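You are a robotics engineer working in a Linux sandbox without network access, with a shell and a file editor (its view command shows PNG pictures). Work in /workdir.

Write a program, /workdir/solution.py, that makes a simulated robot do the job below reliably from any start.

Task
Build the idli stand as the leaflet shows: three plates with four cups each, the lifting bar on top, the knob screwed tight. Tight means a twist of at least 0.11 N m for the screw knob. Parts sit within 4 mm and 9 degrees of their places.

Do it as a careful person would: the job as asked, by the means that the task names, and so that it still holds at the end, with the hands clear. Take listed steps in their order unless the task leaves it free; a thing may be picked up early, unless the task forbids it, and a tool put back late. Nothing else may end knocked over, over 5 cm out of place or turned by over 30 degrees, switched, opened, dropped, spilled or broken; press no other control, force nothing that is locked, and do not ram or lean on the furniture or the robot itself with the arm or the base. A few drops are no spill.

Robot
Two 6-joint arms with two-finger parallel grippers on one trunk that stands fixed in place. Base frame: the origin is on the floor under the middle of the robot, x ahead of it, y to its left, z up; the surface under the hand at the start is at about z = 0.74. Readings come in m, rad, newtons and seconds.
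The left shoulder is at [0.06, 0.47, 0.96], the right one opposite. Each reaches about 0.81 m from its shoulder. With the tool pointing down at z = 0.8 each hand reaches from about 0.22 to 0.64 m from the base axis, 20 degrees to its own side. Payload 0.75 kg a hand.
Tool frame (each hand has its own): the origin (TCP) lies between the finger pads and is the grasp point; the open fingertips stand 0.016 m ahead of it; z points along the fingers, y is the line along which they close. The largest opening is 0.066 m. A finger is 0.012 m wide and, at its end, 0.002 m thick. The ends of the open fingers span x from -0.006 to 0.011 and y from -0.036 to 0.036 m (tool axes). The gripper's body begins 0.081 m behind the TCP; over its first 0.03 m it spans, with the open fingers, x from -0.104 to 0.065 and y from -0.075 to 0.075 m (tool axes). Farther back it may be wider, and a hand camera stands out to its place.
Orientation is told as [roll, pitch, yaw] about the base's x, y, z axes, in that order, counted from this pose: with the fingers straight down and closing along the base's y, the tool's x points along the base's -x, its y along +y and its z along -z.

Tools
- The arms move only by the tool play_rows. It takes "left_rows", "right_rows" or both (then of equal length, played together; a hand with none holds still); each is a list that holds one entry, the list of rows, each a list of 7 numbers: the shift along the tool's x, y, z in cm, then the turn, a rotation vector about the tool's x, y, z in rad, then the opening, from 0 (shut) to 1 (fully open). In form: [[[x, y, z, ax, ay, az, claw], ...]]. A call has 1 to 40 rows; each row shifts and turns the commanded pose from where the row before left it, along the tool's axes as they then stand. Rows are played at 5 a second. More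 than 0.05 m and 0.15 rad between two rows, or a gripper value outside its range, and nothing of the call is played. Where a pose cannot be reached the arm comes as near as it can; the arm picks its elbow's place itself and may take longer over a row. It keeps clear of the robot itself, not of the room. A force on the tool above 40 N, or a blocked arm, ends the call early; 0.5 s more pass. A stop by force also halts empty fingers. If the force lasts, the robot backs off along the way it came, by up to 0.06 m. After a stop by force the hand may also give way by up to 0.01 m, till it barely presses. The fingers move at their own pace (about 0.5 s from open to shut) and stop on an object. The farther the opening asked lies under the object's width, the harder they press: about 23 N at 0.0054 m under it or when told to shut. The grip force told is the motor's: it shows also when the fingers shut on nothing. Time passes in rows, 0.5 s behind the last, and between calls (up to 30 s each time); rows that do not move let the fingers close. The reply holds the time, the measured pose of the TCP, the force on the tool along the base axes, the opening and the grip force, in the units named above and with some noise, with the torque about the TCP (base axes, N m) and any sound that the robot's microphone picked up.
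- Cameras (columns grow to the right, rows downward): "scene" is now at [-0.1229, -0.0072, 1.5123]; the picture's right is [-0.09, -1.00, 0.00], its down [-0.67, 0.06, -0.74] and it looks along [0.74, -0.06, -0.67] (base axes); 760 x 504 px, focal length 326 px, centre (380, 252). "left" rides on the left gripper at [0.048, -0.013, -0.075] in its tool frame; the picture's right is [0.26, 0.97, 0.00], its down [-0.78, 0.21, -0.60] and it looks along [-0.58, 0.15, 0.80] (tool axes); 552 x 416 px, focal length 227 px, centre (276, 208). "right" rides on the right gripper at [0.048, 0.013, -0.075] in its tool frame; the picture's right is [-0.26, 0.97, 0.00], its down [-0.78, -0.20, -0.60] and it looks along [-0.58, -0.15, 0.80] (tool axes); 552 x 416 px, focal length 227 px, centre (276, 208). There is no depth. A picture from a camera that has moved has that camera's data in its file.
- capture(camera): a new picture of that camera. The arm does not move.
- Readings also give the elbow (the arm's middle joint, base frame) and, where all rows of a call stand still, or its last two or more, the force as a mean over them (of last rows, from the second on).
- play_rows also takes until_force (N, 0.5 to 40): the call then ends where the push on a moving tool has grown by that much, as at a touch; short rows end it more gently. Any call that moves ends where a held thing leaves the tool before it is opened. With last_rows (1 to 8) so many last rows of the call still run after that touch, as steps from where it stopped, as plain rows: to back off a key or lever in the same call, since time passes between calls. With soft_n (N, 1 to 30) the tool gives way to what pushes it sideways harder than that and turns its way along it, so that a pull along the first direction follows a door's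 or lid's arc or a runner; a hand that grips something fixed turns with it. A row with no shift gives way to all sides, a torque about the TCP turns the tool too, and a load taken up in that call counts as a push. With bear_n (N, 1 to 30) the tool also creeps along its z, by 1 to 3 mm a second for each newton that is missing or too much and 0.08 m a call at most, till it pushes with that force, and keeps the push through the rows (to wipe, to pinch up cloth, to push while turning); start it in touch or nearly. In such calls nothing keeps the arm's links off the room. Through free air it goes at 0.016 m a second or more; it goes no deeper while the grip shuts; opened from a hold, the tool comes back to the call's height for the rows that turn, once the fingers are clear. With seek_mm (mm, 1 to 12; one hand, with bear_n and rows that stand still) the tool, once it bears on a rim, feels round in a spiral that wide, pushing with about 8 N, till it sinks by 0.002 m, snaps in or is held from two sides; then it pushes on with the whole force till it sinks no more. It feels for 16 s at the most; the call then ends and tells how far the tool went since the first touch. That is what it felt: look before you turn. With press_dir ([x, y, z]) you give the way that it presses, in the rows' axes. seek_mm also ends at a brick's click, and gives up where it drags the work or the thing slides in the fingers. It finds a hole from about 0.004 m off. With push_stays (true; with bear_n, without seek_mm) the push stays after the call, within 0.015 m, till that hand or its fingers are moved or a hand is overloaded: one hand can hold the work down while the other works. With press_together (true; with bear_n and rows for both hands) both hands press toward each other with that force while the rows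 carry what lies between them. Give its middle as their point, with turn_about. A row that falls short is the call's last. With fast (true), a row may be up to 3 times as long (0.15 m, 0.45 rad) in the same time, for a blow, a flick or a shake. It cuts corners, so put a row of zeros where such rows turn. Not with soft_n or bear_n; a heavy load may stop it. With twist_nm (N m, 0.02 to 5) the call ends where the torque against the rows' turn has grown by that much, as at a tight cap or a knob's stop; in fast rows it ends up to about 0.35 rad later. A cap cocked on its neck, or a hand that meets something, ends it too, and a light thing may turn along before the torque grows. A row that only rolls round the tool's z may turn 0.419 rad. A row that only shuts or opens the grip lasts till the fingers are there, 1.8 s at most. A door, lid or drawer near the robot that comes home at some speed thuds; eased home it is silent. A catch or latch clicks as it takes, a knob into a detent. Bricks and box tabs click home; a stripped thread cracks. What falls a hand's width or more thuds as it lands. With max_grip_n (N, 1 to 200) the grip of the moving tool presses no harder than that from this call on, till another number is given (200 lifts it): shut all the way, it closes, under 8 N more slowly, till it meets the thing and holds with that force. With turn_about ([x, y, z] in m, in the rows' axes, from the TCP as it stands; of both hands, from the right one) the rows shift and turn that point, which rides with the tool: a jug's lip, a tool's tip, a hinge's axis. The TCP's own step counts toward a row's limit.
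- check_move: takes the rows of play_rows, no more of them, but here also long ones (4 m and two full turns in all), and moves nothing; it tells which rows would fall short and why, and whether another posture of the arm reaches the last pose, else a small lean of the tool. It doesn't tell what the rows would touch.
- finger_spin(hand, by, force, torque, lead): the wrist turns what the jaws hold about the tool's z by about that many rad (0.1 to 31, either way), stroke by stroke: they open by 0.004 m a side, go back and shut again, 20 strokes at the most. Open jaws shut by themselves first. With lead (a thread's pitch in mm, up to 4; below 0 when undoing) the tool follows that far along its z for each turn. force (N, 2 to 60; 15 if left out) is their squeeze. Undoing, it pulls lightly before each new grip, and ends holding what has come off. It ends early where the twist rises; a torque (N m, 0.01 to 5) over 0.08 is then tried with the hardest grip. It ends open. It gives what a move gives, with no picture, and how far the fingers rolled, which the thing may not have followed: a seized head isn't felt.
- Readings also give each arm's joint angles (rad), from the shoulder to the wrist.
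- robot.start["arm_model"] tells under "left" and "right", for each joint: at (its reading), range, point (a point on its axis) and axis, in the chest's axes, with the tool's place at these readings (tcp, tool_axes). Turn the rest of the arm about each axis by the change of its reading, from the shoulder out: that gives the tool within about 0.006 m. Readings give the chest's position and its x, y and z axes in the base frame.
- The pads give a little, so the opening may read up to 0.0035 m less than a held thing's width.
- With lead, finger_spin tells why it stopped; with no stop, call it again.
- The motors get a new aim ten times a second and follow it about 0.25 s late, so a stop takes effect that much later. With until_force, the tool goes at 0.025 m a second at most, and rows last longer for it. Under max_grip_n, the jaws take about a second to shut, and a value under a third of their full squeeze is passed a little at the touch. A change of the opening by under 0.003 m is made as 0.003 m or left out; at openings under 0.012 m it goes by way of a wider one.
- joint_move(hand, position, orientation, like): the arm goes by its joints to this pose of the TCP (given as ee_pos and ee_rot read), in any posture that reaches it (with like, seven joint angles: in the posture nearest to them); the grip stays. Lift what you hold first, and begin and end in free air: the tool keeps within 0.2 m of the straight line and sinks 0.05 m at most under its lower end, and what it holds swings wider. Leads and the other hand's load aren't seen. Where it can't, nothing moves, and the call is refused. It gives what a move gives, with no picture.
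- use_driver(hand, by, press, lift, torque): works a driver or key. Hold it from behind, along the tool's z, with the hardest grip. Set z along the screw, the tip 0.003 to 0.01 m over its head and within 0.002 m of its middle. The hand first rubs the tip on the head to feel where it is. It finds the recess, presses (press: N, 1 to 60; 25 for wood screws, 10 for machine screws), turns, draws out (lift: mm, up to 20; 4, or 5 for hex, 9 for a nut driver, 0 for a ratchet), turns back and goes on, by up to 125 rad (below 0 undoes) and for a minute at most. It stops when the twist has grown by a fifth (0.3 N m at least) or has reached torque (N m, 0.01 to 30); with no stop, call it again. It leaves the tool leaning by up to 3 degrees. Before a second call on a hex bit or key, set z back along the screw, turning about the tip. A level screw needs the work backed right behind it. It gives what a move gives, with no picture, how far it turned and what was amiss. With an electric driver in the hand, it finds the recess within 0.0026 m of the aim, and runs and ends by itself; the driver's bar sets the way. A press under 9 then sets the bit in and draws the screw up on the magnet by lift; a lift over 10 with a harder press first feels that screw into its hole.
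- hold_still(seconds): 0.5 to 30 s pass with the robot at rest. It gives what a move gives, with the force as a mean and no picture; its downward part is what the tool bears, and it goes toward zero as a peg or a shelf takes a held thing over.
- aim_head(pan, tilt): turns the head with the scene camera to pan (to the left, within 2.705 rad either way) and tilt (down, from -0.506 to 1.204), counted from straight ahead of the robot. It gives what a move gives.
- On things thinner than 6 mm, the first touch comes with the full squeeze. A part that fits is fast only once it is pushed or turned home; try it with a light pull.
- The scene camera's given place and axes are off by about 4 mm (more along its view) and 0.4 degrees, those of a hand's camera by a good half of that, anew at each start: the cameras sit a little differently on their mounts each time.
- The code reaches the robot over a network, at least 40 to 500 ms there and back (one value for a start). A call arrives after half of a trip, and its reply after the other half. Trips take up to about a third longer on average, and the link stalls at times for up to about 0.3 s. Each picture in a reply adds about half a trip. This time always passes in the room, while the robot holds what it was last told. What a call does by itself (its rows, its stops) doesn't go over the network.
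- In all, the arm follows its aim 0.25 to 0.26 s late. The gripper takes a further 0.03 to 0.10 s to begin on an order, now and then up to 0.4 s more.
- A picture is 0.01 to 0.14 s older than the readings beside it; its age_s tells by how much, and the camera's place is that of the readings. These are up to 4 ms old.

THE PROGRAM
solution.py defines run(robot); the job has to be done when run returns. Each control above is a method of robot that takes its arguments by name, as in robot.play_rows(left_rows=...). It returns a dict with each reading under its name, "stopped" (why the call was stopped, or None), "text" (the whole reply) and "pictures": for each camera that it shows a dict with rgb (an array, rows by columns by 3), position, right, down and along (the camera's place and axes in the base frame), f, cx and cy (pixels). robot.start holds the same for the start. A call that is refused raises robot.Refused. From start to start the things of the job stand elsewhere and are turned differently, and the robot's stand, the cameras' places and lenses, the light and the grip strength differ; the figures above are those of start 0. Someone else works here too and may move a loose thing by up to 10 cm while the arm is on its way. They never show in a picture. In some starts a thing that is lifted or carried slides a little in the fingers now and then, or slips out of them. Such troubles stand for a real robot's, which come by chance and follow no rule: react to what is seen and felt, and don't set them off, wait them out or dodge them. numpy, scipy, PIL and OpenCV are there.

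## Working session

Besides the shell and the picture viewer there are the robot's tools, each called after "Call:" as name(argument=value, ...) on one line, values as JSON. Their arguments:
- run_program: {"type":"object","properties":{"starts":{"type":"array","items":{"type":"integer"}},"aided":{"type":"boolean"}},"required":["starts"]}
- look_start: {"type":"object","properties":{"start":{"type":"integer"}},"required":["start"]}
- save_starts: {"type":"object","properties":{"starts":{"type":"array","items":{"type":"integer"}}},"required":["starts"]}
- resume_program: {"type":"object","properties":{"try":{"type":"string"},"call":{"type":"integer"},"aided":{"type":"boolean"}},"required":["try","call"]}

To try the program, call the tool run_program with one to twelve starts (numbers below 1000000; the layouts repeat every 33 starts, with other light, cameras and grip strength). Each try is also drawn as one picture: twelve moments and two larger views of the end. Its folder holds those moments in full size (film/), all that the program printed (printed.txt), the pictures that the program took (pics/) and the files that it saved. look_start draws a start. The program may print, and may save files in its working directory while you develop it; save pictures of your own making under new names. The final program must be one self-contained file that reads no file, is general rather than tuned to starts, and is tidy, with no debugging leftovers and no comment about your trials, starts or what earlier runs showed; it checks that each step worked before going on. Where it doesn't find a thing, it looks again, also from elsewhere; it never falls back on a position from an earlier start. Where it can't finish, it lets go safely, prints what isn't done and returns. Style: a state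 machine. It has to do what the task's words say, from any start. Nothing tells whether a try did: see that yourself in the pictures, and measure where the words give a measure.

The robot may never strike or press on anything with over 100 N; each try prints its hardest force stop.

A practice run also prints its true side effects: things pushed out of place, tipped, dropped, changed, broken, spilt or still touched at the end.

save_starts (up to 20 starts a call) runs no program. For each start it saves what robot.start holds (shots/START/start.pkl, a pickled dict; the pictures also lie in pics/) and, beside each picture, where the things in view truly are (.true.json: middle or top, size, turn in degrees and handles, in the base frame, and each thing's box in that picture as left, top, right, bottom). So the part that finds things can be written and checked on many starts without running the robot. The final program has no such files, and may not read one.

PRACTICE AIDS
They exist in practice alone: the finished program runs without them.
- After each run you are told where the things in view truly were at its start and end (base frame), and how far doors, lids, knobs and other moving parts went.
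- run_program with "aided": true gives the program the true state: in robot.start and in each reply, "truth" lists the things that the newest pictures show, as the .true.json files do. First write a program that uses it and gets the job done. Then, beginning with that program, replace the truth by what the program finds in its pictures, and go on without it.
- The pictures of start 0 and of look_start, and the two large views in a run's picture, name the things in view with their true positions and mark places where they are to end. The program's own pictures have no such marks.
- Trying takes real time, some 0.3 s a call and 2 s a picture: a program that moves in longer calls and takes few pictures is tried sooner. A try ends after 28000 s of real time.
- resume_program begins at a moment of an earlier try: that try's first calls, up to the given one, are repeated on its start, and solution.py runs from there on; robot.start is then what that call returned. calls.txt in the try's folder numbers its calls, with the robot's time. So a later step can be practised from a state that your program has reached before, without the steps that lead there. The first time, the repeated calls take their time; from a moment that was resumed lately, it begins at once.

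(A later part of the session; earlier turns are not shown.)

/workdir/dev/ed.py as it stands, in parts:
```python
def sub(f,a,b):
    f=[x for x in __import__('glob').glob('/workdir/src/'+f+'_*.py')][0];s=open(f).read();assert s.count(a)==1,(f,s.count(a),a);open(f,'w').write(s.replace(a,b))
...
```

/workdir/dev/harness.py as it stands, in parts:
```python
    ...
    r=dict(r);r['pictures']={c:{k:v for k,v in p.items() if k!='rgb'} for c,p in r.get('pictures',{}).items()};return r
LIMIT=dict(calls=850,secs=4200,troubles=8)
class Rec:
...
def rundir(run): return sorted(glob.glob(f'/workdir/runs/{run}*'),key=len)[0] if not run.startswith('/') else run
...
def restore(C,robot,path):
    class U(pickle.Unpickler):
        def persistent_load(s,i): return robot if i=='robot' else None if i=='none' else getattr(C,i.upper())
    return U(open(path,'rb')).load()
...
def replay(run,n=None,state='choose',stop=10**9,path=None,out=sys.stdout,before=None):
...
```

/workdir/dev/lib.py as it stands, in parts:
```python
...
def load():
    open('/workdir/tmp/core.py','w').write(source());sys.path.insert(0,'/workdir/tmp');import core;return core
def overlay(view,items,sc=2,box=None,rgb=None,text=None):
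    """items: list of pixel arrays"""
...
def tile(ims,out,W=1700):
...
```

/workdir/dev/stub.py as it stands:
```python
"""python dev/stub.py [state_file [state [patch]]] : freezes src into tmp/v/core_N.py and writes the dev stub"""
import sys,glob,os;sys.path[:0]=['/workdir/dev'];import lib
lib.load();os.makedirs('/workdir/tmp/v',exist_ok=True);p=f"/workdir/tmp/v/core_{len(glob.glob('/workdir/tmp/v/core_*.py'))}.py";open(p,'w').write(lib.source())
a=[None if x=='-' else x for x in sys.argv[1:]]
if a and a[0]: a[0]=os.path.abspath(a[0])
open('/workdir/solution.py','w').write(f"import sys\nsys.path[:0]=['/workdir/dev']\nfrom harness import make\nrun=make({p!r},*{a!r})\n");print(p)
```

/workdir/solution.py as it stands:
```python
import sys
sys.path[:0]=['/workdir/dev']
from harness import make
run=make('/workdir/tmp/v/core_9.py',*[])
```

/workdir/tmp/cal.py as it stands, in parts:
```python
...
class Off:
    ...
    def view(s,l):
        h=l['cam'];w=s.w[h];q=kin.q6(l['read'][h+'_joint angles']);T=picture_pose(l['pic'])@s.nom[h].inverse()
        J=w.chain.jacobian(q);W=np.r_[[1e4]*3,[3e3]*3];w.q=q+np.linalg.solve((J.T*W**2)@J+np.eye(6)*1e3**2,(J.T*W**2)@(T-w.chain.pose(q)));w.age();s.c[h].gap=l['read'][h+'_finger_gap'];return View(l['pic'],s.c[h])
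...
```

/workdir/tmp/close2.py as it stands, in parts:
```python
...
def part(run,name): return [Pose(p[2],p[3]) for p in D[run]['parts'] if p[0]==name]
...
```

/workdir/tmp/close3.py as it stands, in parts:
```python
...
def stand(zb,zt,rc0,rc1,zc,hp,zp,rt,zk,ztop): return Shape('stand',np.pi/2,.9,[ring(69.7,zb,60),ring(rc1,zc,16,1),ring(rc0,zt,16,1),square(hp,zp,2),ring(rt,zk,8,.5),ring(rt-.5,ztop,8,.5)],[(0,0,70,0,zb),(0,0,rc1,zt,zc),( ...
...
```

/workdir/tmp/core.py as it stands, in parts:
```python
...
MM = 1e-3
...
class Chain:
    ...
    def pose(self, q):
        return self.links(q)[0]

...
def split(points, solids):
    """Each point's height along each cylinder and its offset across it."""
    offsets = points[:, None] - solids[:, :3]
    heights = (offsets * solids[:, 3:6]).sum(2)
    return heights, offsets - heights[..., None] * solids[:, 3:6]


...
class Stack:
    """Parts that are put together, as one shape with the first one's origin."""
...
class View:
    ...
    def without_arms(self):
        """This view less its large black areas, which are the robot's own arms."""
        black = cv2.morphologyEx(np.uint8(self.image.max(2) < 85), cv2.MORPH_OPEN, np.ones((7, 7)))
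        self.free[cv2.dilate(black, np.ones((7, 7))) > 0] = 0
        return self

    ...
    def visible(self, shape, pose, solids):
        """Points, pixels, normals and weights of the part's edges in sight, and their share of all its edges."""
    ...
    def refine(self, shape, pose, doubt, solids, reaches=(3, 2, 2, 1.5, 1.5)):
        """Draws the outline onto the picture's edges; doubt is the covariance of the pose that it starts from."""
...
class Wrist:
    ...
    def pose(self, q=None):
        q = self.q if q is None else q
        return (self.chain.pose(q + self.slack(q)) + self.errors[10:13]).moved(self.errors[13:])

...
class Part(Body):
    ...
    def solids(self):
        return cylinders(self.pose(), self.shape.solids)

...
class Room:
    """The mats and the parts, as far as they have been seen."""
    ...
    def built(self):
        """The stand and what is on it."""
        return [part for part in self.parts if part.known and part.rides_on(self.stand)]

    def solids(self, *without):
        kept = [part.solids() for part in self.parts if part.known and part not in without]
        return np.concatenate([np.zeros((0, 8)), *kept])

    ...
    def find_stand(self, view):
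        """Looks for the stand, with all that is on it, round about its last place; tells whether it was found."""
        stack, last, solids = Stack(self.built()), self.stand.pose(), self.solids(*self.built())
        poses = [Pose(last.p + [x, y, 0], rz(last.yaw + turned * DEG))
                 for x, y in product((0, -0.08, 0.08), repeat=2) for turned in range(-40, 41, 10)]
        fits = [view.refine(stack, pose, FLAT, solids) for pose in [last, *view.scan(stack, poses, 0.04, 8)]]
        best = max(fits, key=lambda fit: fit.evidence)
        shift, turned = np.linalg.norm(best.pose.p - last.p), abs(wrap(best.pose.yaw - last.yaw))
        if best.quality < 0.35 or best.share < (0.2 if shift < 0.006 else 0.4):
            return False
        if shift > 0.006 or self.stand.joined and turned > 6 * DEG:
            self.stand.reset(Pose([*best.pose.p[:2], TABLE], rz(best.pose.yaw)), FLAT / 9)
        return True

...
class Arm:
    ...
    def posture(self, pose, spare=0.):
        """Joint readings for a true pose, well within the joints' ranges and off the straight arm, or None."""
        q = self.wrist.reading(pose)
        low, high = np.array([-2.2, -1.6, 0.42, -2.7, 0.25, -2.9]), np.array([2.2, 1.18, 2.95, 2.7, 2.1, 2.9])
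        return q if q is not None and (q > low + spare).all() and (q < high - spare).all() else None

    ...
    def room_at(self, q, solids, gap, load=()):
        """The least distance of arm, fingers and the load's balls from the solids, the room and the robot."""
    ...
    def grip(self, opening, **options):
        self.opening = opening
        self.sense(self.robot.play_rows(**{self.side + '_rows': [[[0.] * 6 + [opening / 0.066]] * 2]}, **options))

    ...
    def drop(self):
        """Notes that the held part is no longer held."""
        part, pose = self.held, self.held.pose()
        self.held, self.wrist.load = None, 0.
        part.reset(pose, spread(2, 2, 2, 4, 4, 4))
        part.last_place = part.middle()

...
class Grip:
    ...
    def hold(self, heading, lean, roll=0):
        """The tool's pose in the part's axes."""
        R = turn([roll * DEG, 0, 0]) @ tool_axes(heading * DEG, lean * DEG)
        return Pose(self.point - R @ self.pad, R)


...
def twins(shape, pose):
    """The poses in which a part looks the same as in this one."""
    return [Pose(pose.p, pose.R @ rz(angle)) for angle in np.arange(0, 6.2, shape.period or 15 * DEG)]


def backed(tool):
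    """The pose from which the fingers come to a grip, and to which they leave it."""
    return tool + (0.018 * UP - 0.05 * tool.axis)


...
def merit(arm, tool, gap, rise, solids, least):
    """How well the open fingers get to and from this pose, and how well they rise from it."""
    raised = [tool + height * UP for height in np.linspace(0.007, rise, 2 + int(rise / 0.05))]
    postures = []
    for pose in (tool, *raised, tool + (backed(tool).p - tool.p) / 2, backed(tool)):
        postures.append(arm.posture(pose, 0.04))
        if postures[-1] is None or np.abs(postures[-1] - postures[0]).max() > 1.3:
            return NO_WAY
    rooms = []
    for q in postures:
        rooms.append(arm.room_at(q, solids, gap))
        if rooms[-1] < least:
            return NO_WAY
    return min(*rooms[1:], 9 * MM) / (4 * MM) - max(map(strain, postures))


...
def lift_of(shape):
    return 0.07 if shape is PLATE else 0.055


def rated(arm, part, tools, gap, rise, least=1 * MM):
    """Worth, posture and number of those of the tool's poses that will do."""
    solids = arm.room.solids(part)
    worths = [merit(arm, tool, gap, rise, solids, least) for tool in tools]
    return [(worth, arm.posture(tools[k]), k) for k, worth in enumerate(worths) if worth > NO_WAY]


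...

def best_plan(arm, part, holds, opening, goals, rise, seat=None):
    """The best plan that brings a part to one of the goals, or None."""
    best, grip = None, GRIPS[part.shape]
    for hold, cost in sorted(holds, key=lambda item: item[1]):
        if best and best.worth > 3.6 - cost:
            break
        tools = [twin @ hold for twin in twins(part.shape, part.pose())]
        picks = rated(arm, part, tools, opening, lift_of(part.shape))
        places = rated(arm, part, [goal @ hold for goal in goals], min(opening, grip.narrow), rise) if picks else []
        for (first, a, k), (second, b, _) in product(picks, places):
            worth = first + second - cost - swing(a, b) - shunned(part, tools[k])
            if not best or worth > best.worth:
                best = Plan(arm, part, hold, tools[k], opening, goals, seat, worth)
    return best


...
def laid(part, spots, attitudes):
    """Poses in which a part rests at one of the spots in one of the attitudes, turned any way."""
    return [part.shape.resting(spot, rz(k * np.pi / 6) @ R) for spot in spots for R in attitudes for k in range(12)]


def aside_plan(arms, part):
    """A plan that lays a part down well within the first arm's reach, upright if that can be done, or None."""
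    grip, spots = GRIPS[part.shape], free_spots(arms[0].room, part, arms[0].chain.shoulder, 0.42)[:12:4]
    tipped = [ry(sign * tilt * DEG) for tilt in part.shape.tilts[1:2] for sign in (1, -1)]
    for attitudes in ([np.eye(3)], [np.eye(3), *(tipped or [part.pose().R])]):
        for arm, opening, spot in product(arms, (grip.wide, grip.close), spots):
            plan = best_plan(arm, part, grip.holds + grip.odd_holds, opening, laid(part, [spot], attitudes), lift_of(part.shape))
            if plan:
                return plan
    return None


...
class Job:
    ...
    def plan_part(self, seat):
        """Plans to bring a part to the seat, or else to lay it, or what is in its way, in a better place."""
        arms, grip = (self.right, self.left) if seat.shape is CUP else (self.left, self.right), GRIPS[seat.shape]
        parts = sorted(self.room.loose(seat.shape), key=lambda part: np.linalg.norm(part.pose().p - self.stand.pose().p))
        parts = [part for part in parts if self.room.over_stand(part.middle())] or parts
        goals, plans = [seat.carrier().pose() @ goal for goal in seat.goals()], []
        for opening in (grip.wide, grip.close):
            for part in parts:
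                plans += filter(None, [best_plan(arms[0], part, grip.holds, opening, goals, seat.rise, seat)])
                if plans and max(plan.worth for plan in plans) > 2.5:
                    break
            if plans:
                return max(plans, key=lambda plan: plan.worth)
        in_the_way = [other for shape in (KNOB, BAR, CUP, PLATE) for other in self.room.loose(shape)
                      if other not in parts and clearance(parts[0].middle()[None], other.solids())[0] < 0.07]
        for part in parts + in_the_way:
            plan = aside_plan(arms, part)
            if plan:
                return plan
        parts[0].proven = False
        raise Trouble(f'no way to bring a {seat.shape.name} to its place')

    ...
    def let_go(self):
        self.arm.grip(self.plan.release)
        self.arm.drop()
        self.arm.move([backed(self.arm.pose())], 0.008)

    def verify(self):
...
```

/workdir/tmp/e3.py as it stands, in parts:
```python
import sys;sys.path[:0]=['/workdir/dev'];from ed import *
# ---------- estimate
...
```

View /workdir/tmp/a.png

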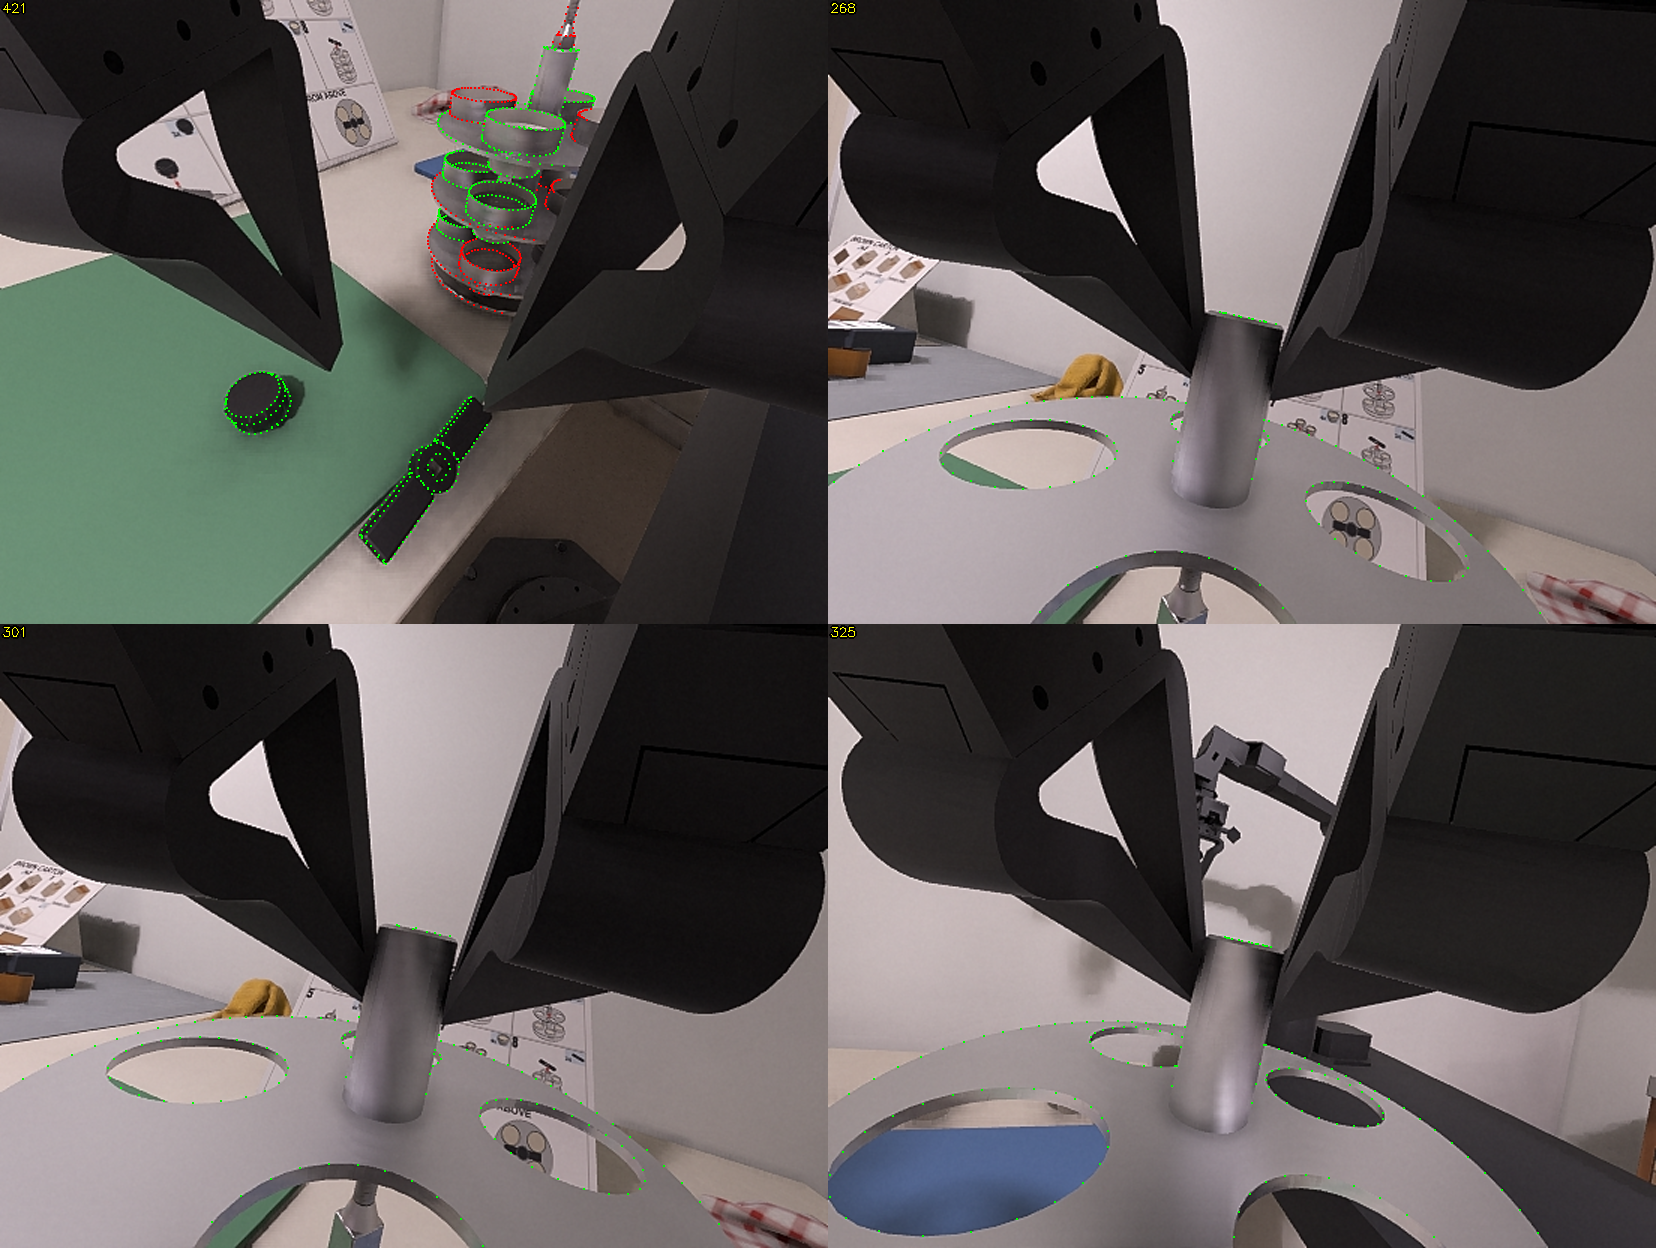

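```bash
cd /workdir; cat > tmp/fs.py <<'E'
import sys;sys.path[:0]=['/workdir/dev'];from lib import *;import harness as H,io
run=sys.argv[1];ims=[]
for a in sys.argv[2:]:
    n,stop=map(int,a.split(':'))
    def before(C,job):
        old=C.Room.find_stand
        def fs(room,view):
            stack,last,sol=C.Stack(room.built()),room.stand.pose(),room.solids(*room.built())
            f=view.refine(stack,last,C.FLAT,sol);vis=view.visible(stack,last,sol)
            r=old(room,view);print('at last',f.quality,f.share,f.pose-last,'result',r,room.stand.pose()-last)
            ims.append(overlay(view,[(vis[1],(0,255,0))],6,'auto'));ims.append(overlay(view,[],6,[*(vis[1].min(0)-30),*(vis[1].max(0)+30)]));return r
        C.Room.find_stand=fs
    H.replay(run,n,'carry',stop,out=io.StringIO(),before=before)
tile(ims,'/workdir/tmp/a.png')
E
python tmp/fs.py 020_start2 265:269 298:302 322:326
cat > tmp/bar2.py <<'E'
import sys;sys.path[:0]=['/workdir/dev'];from lib import *;C=load();from core import *;import harness as H
job=H.restore(C,None,H.rundir(sys.argv[1])+'/state_end.pkl');room=job.room;bar=room.bar;g=GRIPS[BAR];sol=room.solids(bar)
for arm in (job.left,job.right):
  for head in (0,-20,20):
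    for lean in (0,20,35,50,-20):
      row=[]
      for roll in range(-48,49,12):
        best=None
        for tw in twins(BAR,bar.pose()):
            tool=tw@g.hold(head,lean,roll);q=arm.posture(tool,.04)
            if q is not None: best=max(best or -99,1e3*arm.room_at(q,sol,g.close))
        row.append('  -  ' if best is None else '%5.1f'%best)
      print(arm.side,head,lean,*row)
E
python tmp/bar2.py 020_start2
```

```text
at last 0.5852309687395185 0.14606741573033707 [-0.001  0.003 -0.    -0.    -0.     0.006] result False [0. 0. 0. 0. 0. 0.]
carry: the stand is not where it was
end 270 wanted play_rows
at last 0.5462667612201909 0.14680517444139557 [-0.001  0.001 -0.    -0.     0.    -0.036] result False [0. 0. 0. 0. 0. 0.]
carry: the stand is not where it was
end 303 wanted play_rows
at last 0.48645317906011215 0.5734224493807744 [-0.001  0.001  0.    -0.     0.    -0.011] result True [0. 0. 0. 0. 0. 0.]
end 327 wanted play_rows
left 0 0  -6.1  -2.6  -3.6 -15.0 -15.0 -15.0  -4.0  -2.6  -6.0
left 0 20  -7.2  -3.8 -30.0 -18.1 -15.0 -23.3  -9.2  -3.4  -6.8
left 0 35  -7.7  -7.2 -30.0 -28.4   -     -   -11.7  -4.1  -7.5
left 0 50  -7.8 -13.1 -32.1 -23.3   -     -    -9.5 -18.2 -31.7
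left 0 -20  -6.8  -3.4 -10.6 -15.0 -15.0 -19.4 -30.0  -3.8  -7.2
left -20 0  -5.8  -2.3  -4.8 -15.0 -15.0 -15.0  -5.1  -2.2  -5.8
left -20 20  -6.8  -3.4  -7.4   -     -   -15.0 -10.9  -2.7  -5.6
left -20 35  -7.1  -3.8  -5.1   -     -     -   -15.0  -8.4  -6.5
left -20 50  -7.0  -3.9 -38.0   -   -15.0   -   -15.0 -15.0  -7.0
left -20 -20  -5.6  -2.7 -12.7 -15.0 -18.0 -29.8  -8.3  -3.4  -6.8
left 20 0  -6.1  -2.5  -2.3 -15.0 -15.0 -15.0 -30.0  -2.5  -6.1
left 20 20  -6.7  -3.7 -25.4 -15.0 -15.0 -30.0 -32.0  -3.8  -7.2
left 20 35  -7.4 -13.4 -25.7 -15.0 -15.0 -32.0 -38.0  -4.4  -7.7
left 20 50 -15.0 -25.6 -15.0 -15.0   -     -   -38.0 -51.2   -  
left 20 -20  -7.4  -3.8  -2.2 -15.0 -15.0 -15.0 -25.0 -30.0  -6.7
right 0 0   -     -     -     -     -     -     -     -     -  
right 0 20   -   -32.0 -30.0 -17.7 -15.0 -15.0   -     -     -  
right 0 35 -38.0 -38.0 -30.0 -28.1 -15.0 -15.0 -11.3  -3.7   -  
right 0 50   -     -     -     -     -     -    -9.4 -23.1 -31.8
right 0 -20   -     -     -   -15.0   -     -   -30.0 -32.0   -  
right -20 0   -     -     -     -     -     -     -     -     -  
right -20 20   -     -   -30.7 -26.9 -15.0 -15.0   -     -     -  
right -20 35   -   -38.0 -38.0 -30.0 -27.5 -15.0 -15.0  -7.9  -6.0
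right -20 50   -   -43.9 -38.0 -38.0 -32.0   -     -   -15.0  -6.5
right -20 -20   -     -     -     -   -18.0 -29.4 -32.0   -     -  
right 20 0   -     -     -     -     -     -     -     -     -  
right 20 20   -   -30.0 -25.0 -15.0 -15.0   -     -     -     -  
right 20 35 -35.5 -30.0 -25.4 -15.0 -15.0  -7.4  -0.3   -     -  
right 20 50 -32.0   -     -     -    -6.6 -11.5 -20.5   -     -  
right 20 -20   -     -     -     -   -15.0 -15.0   -     -     -  
```

View /workdir/tmp/a.png

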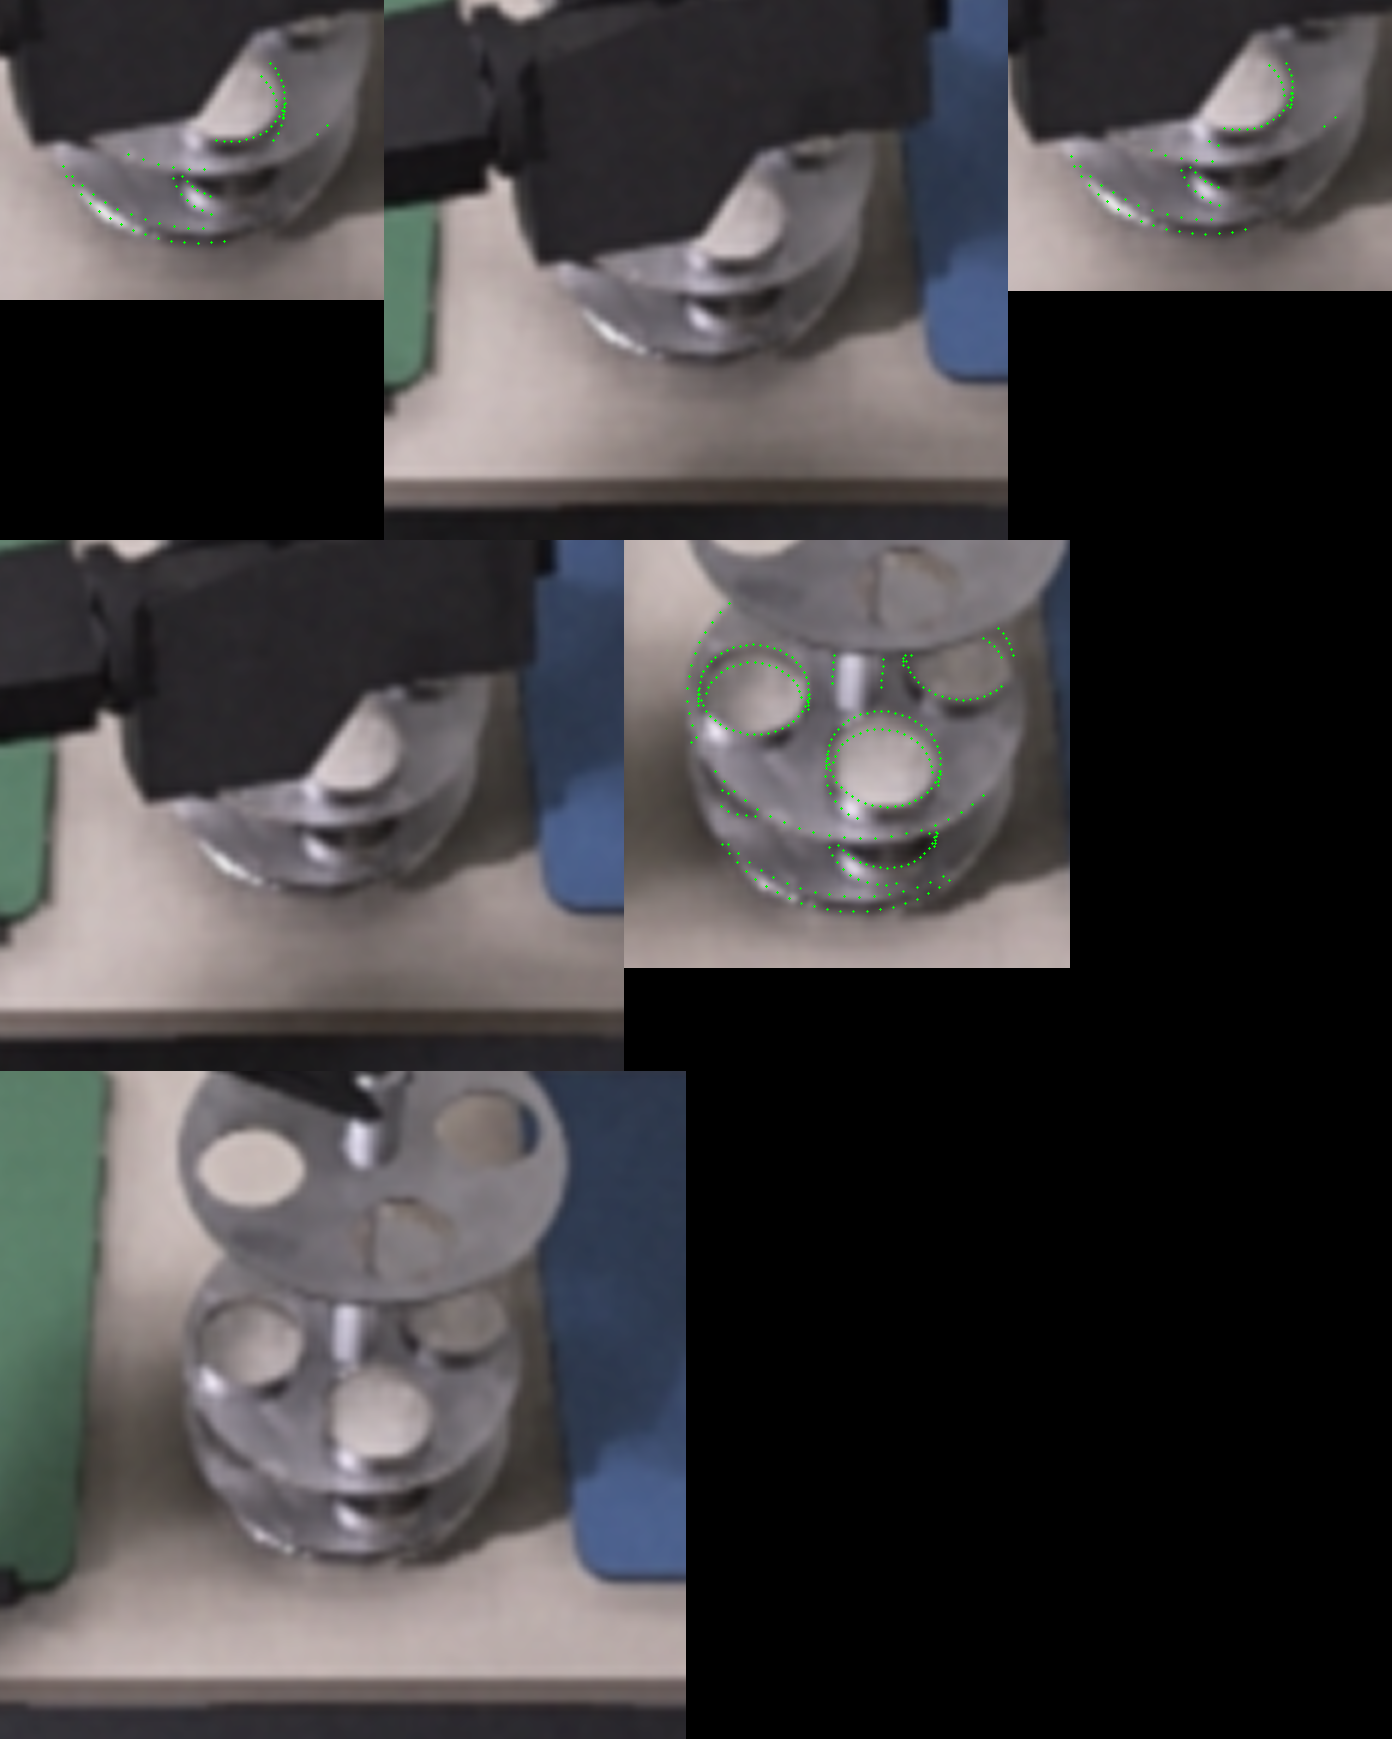

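```bash
cd /workdir; grep -v "  move" runs/020_start10/log.txt | grep -A22 "fetch.*B4" | cut -c1-170 | head -50; echo; for s in 13 17 20; do echo == $s; grep -v "  move" runs/020_start$s/log.txt | grep -B3 -A16 RAISED | cut -c1-170; done
```

```text
 309    883 choose -> fetch cpu 3.7 B4 at [0.319 0.165 0.743] tilt 20 left lean 30 worth -2.6 seat None
 312    899    look l B4:50/2.5 K5:58
 317    912 fetch -> carry cpu 0.5 gap 24.9 F [-0.3  1.  -4.3]
 318    912    look l B4:47/2.3 K5:60
 320    916    look l B4:46
 320    916 carry -> set_down cpu 0.8 gap 24.9 F [-3.8  2.6  0.8]
 324    926    look l B4:69/10.2
 324    926 set_down -> choose cpu 0.4 
 324    926 choose -> fetch cpu 0.3 B4 at [0.438 0.271 0.75 ] tilt 11 left lean 15 worth 2.4 seat 15
 326    930    look l B4:70/4.5
 331    942 fetch -> carry cpu 0.3 gap 22.9 F [-1.4  0.4 -2.7]
 332    942    look l B4:68/4.6
 334    952    look l B4:63/1.4 c12?:35/2.7 C15:65/1.9 C17:68 C16:74
 334    952 carry -> thread cpu 1.3 gap 22.9 F [-5.5 10.1 -3.5]
 340    965 thread -> lower cpu 0.1 gap 22.4 F [ 1.9 -3.2 14.3]
 343    972 lower -> verify cpu 0.0 
 344    972    look l B4:65 C12:78/1.5 C15:71/1.5 C17:62 C16:71
 344    972 verify -> choose cpu 0.5 miss 0.0 0.0mm 0.0deg
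 344    972 choose -> fetch cpu 0.1 K5 at [0.437 0.151 0.749] tilt 17 left lean 30 worth 3.6 seat 16
 346    979    look l K5:60/1.3
 351    992 fetch -> carry cpu 0.3 gap 32.3 F [-0.6  0.7 -3.3]
 352    992    look l K5:80/4.3
 355   1003    look l B4:50/2.0 K5:69 C15:72/1.6 C12:65/2.0 C16:72 C17:62
 355   1003 carry -> lower cpu 1.4 gap 32.3 F [ 5.7 -9.8  2. ]
 362   1018 lower -> verify cpu 0.1 
 363   1018    look l B4:78 C15:77/3.6 c12?:46 C16:72/2.5 K5:50 C17:58
 363   1018 verify -> choose cpu 0.5 miss 0.0 -0.9mm 0.0deg
 363   1018 choose -> tighten cpu 0.0 
 366   1028    look r P3:80/2.0 B4:55/2.1 C12:81/3.1 C17:75/1.2 K5:66 C16:58
 370   1034    look r B4:86/1.5 K5:67 C12:75/1.5 C17:68
 372   1038    look r B4:62 K5:52 C15:78/3.0 C12:72/1.8 C16:67

== 13
 109    319 verify -> choose cpu 0.6 miss 0.0 0.0mm 0.0deg
 109    319 choose -> fetch cpu 0.1 C8 at [ 0.35  -0.276  0.749] tilt 1 right lean 40 worth 3.6 seat 1
 112    334    look r P1:81 S0:66/1.7 C8:83/1.8 C11:74/1.9 c9?:40/4.2
 114    341 fetch RAISED Trouble('the fingers have closed to 0 mm on the cup')
 116    346 recover -> choose cpu 0.0 
 116    346 choose -> examine cpu 0.0 
 118    352    look r c8?:3 C7:87/2.1 C13:61/2.1 C11:57/1.2 C15:77 c14?:50 C10:68
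 120    361    look r P1:75 S0:68/2.1 C8:50/1.7 C13:84/1.6 C11:60 C14:66 C6:64
 120    361 examine -> choose cpu 4.6 
 120    361 choose -> fetch cpu 0.1 C11 at [ 0.485 -0.266  0.749] tilt 0 right lean 40 worth 3.8 seat 1
 122    365    look r P1:50 S0:58 C14:77/1.3 C11:80 c8?:19/2.9 C16:52/2.0 c6?:37
 125    376 fetch -> carry cpu 2.2 gap 47.5 F [-0.4  0.3 -3. ]
 126    376    look r C11:83 s0?:17 C14:71 C16:61 c6?:46/1.3 c9?:18/1.2
 128    381    look r S0:67 P1:86/1.7 C11:67 C6:80 B4:62 K5:48
 128    381 carry -> lower cpu 1.4 gap 47.5 F [-6.  -3.4  0.3]
 132    390 lower -> verify cpu 0.0 
 133    390    look r S0:74/1.3 P1:78 C11:81/2.7 C6:76/1.3 C9:81/1.6
 133    390 verify -> choose cpu 0.4 miss 0.0 0.0mm 0.0deg
 133    390 choose -> search cpu 0.0 
 135    397    look r C7:80 C13:70/1.5 C15:77 C14:54
== 17
 304    781    look r C14:79
 308    790 fetch -> carry cpu 0.3 gap 47.6 F [-0.9 -0.6 -3.3]
 309    790    look r C14:67
 310    795 carry RAISED Trouble('the right arm was stopped: stopped in row 7 (right hand): the held thing left the tool; the commanded pose is now the measured one')
 312    799 recover -> choose cpu 0.0 
 312    799 choose -> fetch cpu 0.1 C16 at [ 0.604 -0.369  0.745] tilt 18 right lean 40 worth 3.9 seat 13
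 315    803    look r C16:69
 318    810 fetch -> carry cpu 0.3 gap 47.8 F [-1.3  0.1 -3.7]
 319    810    look r C16:62
 322    823    look r P3:74 C16:62
 322    823 carry -> lower cpu 2.9 gap 47.8 F [-1.1 -8.8 -2. ]
 326    831 lower -> verify cpu 0.0 
 327    831    look r P3:80 C16:62/1.5 C10:71/1.3 C15:51/1.4 c12?:42
 327    831 verify -> choose cpu 0.5 miss 0.0 -0.0mm 0.0deg
 327    831 choose -> search cpu 0.0 
 329    838    look r 
 329    838 search -> choose cpu 2.5 
 329    838 choose -> examine cpu 0.0 
 331    842    look r C14:73 C17:46/2.3
 331    842 examine -> choose cpu 0.3 
== 20
 106    326    look r P1:62 S0:66/1.4 C7:81 C6:75
 109    336 fetch -> carry cpu 0.8 gap 47.3 F [-0.6  0.3 -3.9]
 110    336    look r C6:82 C7:68 C10:54/1.3
 111    340 carry RAISED Trouble('the right arm was stopped: stopped in row 6 (right hand): the held thing left the tool; the commanded pose is now the measured one')
 113    345 recover -> choose cpu 0.0 
 113    345 choose -> search cpu 0.0 
 116    352    look r S0:76/1.4 P1:80 C10:63/1.4 C8:70 c16?:38
 116    352 search -> choose cpu 4.7 
 116    352 choose -> fetch cpu 0.4 C6 at [ 0.381 -0.154  0.749] tilt 0 right lean 24 worth 3.4 seat 1
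 118    364    look r C6:77/2.5 C7:79/1.7 C12:67 c11?:44 C16:51/1.7 C14:53/3.7
 121    374 fetch -> carry cpu 0.6 gap 47.6 F [ 0.4  0.8 -3.5]
 122    374    look r C6:50 c11?:44 c9?:44/2.9 c16?:44 C14:57
 125    393    look r C6:74 C8:72/1.4 C10:72 c7?:34/2.7 C12:50
 125    393 carry -> lower cpu 3.4 gap 47.6 F [-3.2 -6.4  0.1]
 130    405 lower -> verify cpu 0.1 
 131    405    look r P1:70 C8:76 C6:73 C10:79 c7?:31 C12:59
 131    405 verify -> choose cpu 0.4 miss 0.0 0.0mm 0.0deg
 131    405 choose -> fetch cpu 0.2 C7 at [ 0.389 -0.223  0.748] tilt 1 right lean 40 worth 3.7 seat 2
 134    424    look r S0:65 C12:81/1.5 C7:78 C9:64/3.3 C6:50
 139    437 fetch -> carry cpu 1.8 gap 47.9 F [ 0.6  1.  -3.1]
```

```bash
cd /workdir; cat dev/ed.py; cat > tmp/e4.py <<'E'
import sys;sys.path[:0]=['/workdir/dev'];from ed import *
sub('c',"""        black = cv2.morphologyEx(np.uint8(self.image.max(2) < 85), cv2.MORPH_OPEN, np.ones((7, 7)))
""","""        black = np.uint8((self.image.max(2) < 85) & (np.ptp(self.image, axis=2) < 25))
        black = cv2.morphologyEx(black, cv2.MORPH_OPEN, np.ones((7, 7)))
""")
sub('e',"best.share < (0.2 if shift < 0.006 else 0.4)","best.share < (0.08 if shift < 0.006 else 0.4)")
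sub('g',"def best_plan(arm, part, holds, opening, goals, rise, seat=None):\n    \"\"\"The best plan that brings a part to one of the goals, or None.\"\"\"",
 "def best_plan(arm, part, holds, opening, goals, rise, seat=None, least=1 * MM):\n    \"\"\"The best plan that brings a part to one of the goals, with at least some room for the fingers, or None.\"\"\"")
sub('g',"picks = rated(arm, part, tools, opening, lift_of(part.shape))","picks = rated(arm, part, tools, opening, lift_of(part.shape), least)")
sub('g',"""def aside_plan(arms, part):""","""def aside_plan(arms, part, least):""")
sub('g',"""            plan = best_plan(arm, part, grip.holds + grip.odd_holds, opening, laid(part, [spot], attitudes), lift_of(part.shape))
""","""            goals = laid(part, [spot], attitudes)
            plan = best_plan(arm, part, grip.holds + grip.odd_holds, opening, goals, lift_of(part.shape), least=least)
""")
sub('h',"""        for part in parts + in_the_way:
            plan = aside_plan(arms, part)
""","""        for least, part in product((1 * MM, -3.5 * MM), parts + in_the_way):
            plan = aside_plan(arms, part, least)
""")
sub('h',"""                arm.drop()
                part.known = False
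""","""                arm.drop()
                part.known, self.tours = False, 0
""")
E
python tmp/e4.py; python tmp/fs.py 020_start2 265:269 298:302 322:326
cat > tmp/pl.py <<'E'
import sys,time;sys.path[:0]=['/workdir/dev'];from lib import *;C=load();from core import *;import harness as H
job=H.restore(C,None,H.rundir(sys.argv[1])+f'/state_{sys.argv[2]}.pkl');t=time.process_time()
p=job.plan_part(job.due()[0]);print(p.arm.side,p.part.shape.name,'worth',p.worth,'open',p.opening,'seat',p.seat,'tool axis',p.tool.axis,'hold axis',p.hold.axis,'cpu',time.process_time()-t)
print([round(1e3*p.arm.room_at(p.arm.posture(t),job.room.solids(p.part),p.opening),1) for t in (p.tool,backed(p.tool),p.tool+.02*UP,p.tool+.055*UP)])
E
python tmp/pl.py 020_start2 416
```

```text
def sub(f,a,b):
    f=[x for x in __import__('glob').glob('/workdir/src/'+f+'_*.py')][0];s=open(f).read();assert s.count(a)==1,(f,s.count(a),a);open(f,'w').write(s.replace(a,b))
def block(f,start,end,new):
    """replaces from the text start up to (not including) the text end (None: end of file)"""
    f=[x for x in __import__('glob').glob('/workdir/src/'+f+'_*.py')][0];s=open(f).read();assert s.count(start)==1,(f,s.count(start),start);i=s.index(start);j=s.index(end,i+1) if end else len(s);open(f,'w').write(s[:i]+new+s[j:])
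at last 0.5852309687395185 0.14606741573033707 [-0.001  0.003 -0.    -0.    -0.     0.006] result True [0. 0. 0. 0. 0. 0.]
end 270 wanted play_rows
at last 0.5462667612201909 0.14680517444139557 [-0.001  0.001 -0.    -0.     0.    -0.036] result True [0. 0. 0. 0. 0. 0.]
end 303 wanted play_rows
at last 0.49892054882003206 0.5885590721446823 [-0.001  0.001  0.    -0.     0.    -0.011] result True [0. 0. 0. 0. 0. 0.]
end 327 wanted play_rows
left bar worth -2.749210622755769 open 0.05 seat None tool axis [ 0.033 -0.056 -0.998] hold axis [ 0.     0.407 -0.914] cpu 9.179197708
[np.float64(-3.5), np.float64(18.2), np.float64(5.8), np.float64(15.0)]
```

```bash
cd /workdir; python - <<'E'
import sys;sys.path[:0]=['/workdir/dev'];from ed import *
sub('g',"return min(*rooms[1:], 9 * MM) / (4 * MM) - max(map(strain, postures))","return min(*rooms[1:], 9 * MM) / (4 * MM) + min(rooms[0], 0) / MM - max(map(strain, postures))")
s=open('dev/harness.py').read().replace("LIMIT=dict(calls=850,secs=4200,troubles=8)","LIMIT=dict(calls=950,secs=4200,troubles=16)");open('dev/harness.py','w').write(s)
E
python tmp/pl.py 020_start2 416; python dev/stub.py; free -m; df -h /workdir | tail -1; du -sh runs
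```

```text
left bar worth -3.132754248264697 open 0.05 seat None tool axis [-0.071 -0.068 -0.995] hold axis [ 0.     0.5   -0.866] cpu 8.05466447
[np.float64(-0.3), np.float64(28.0), np.float64(12.6), np.float64(20.0)]
/workdir/tmp/v/core_10.py
               total        used        free      shared  buff/cache   available
Mem:            3984         410        3310          13         519        3574
Swap:              0           0           0
/dev/vda        252G  5.1G   77G   7% /
3.6G	runs
```

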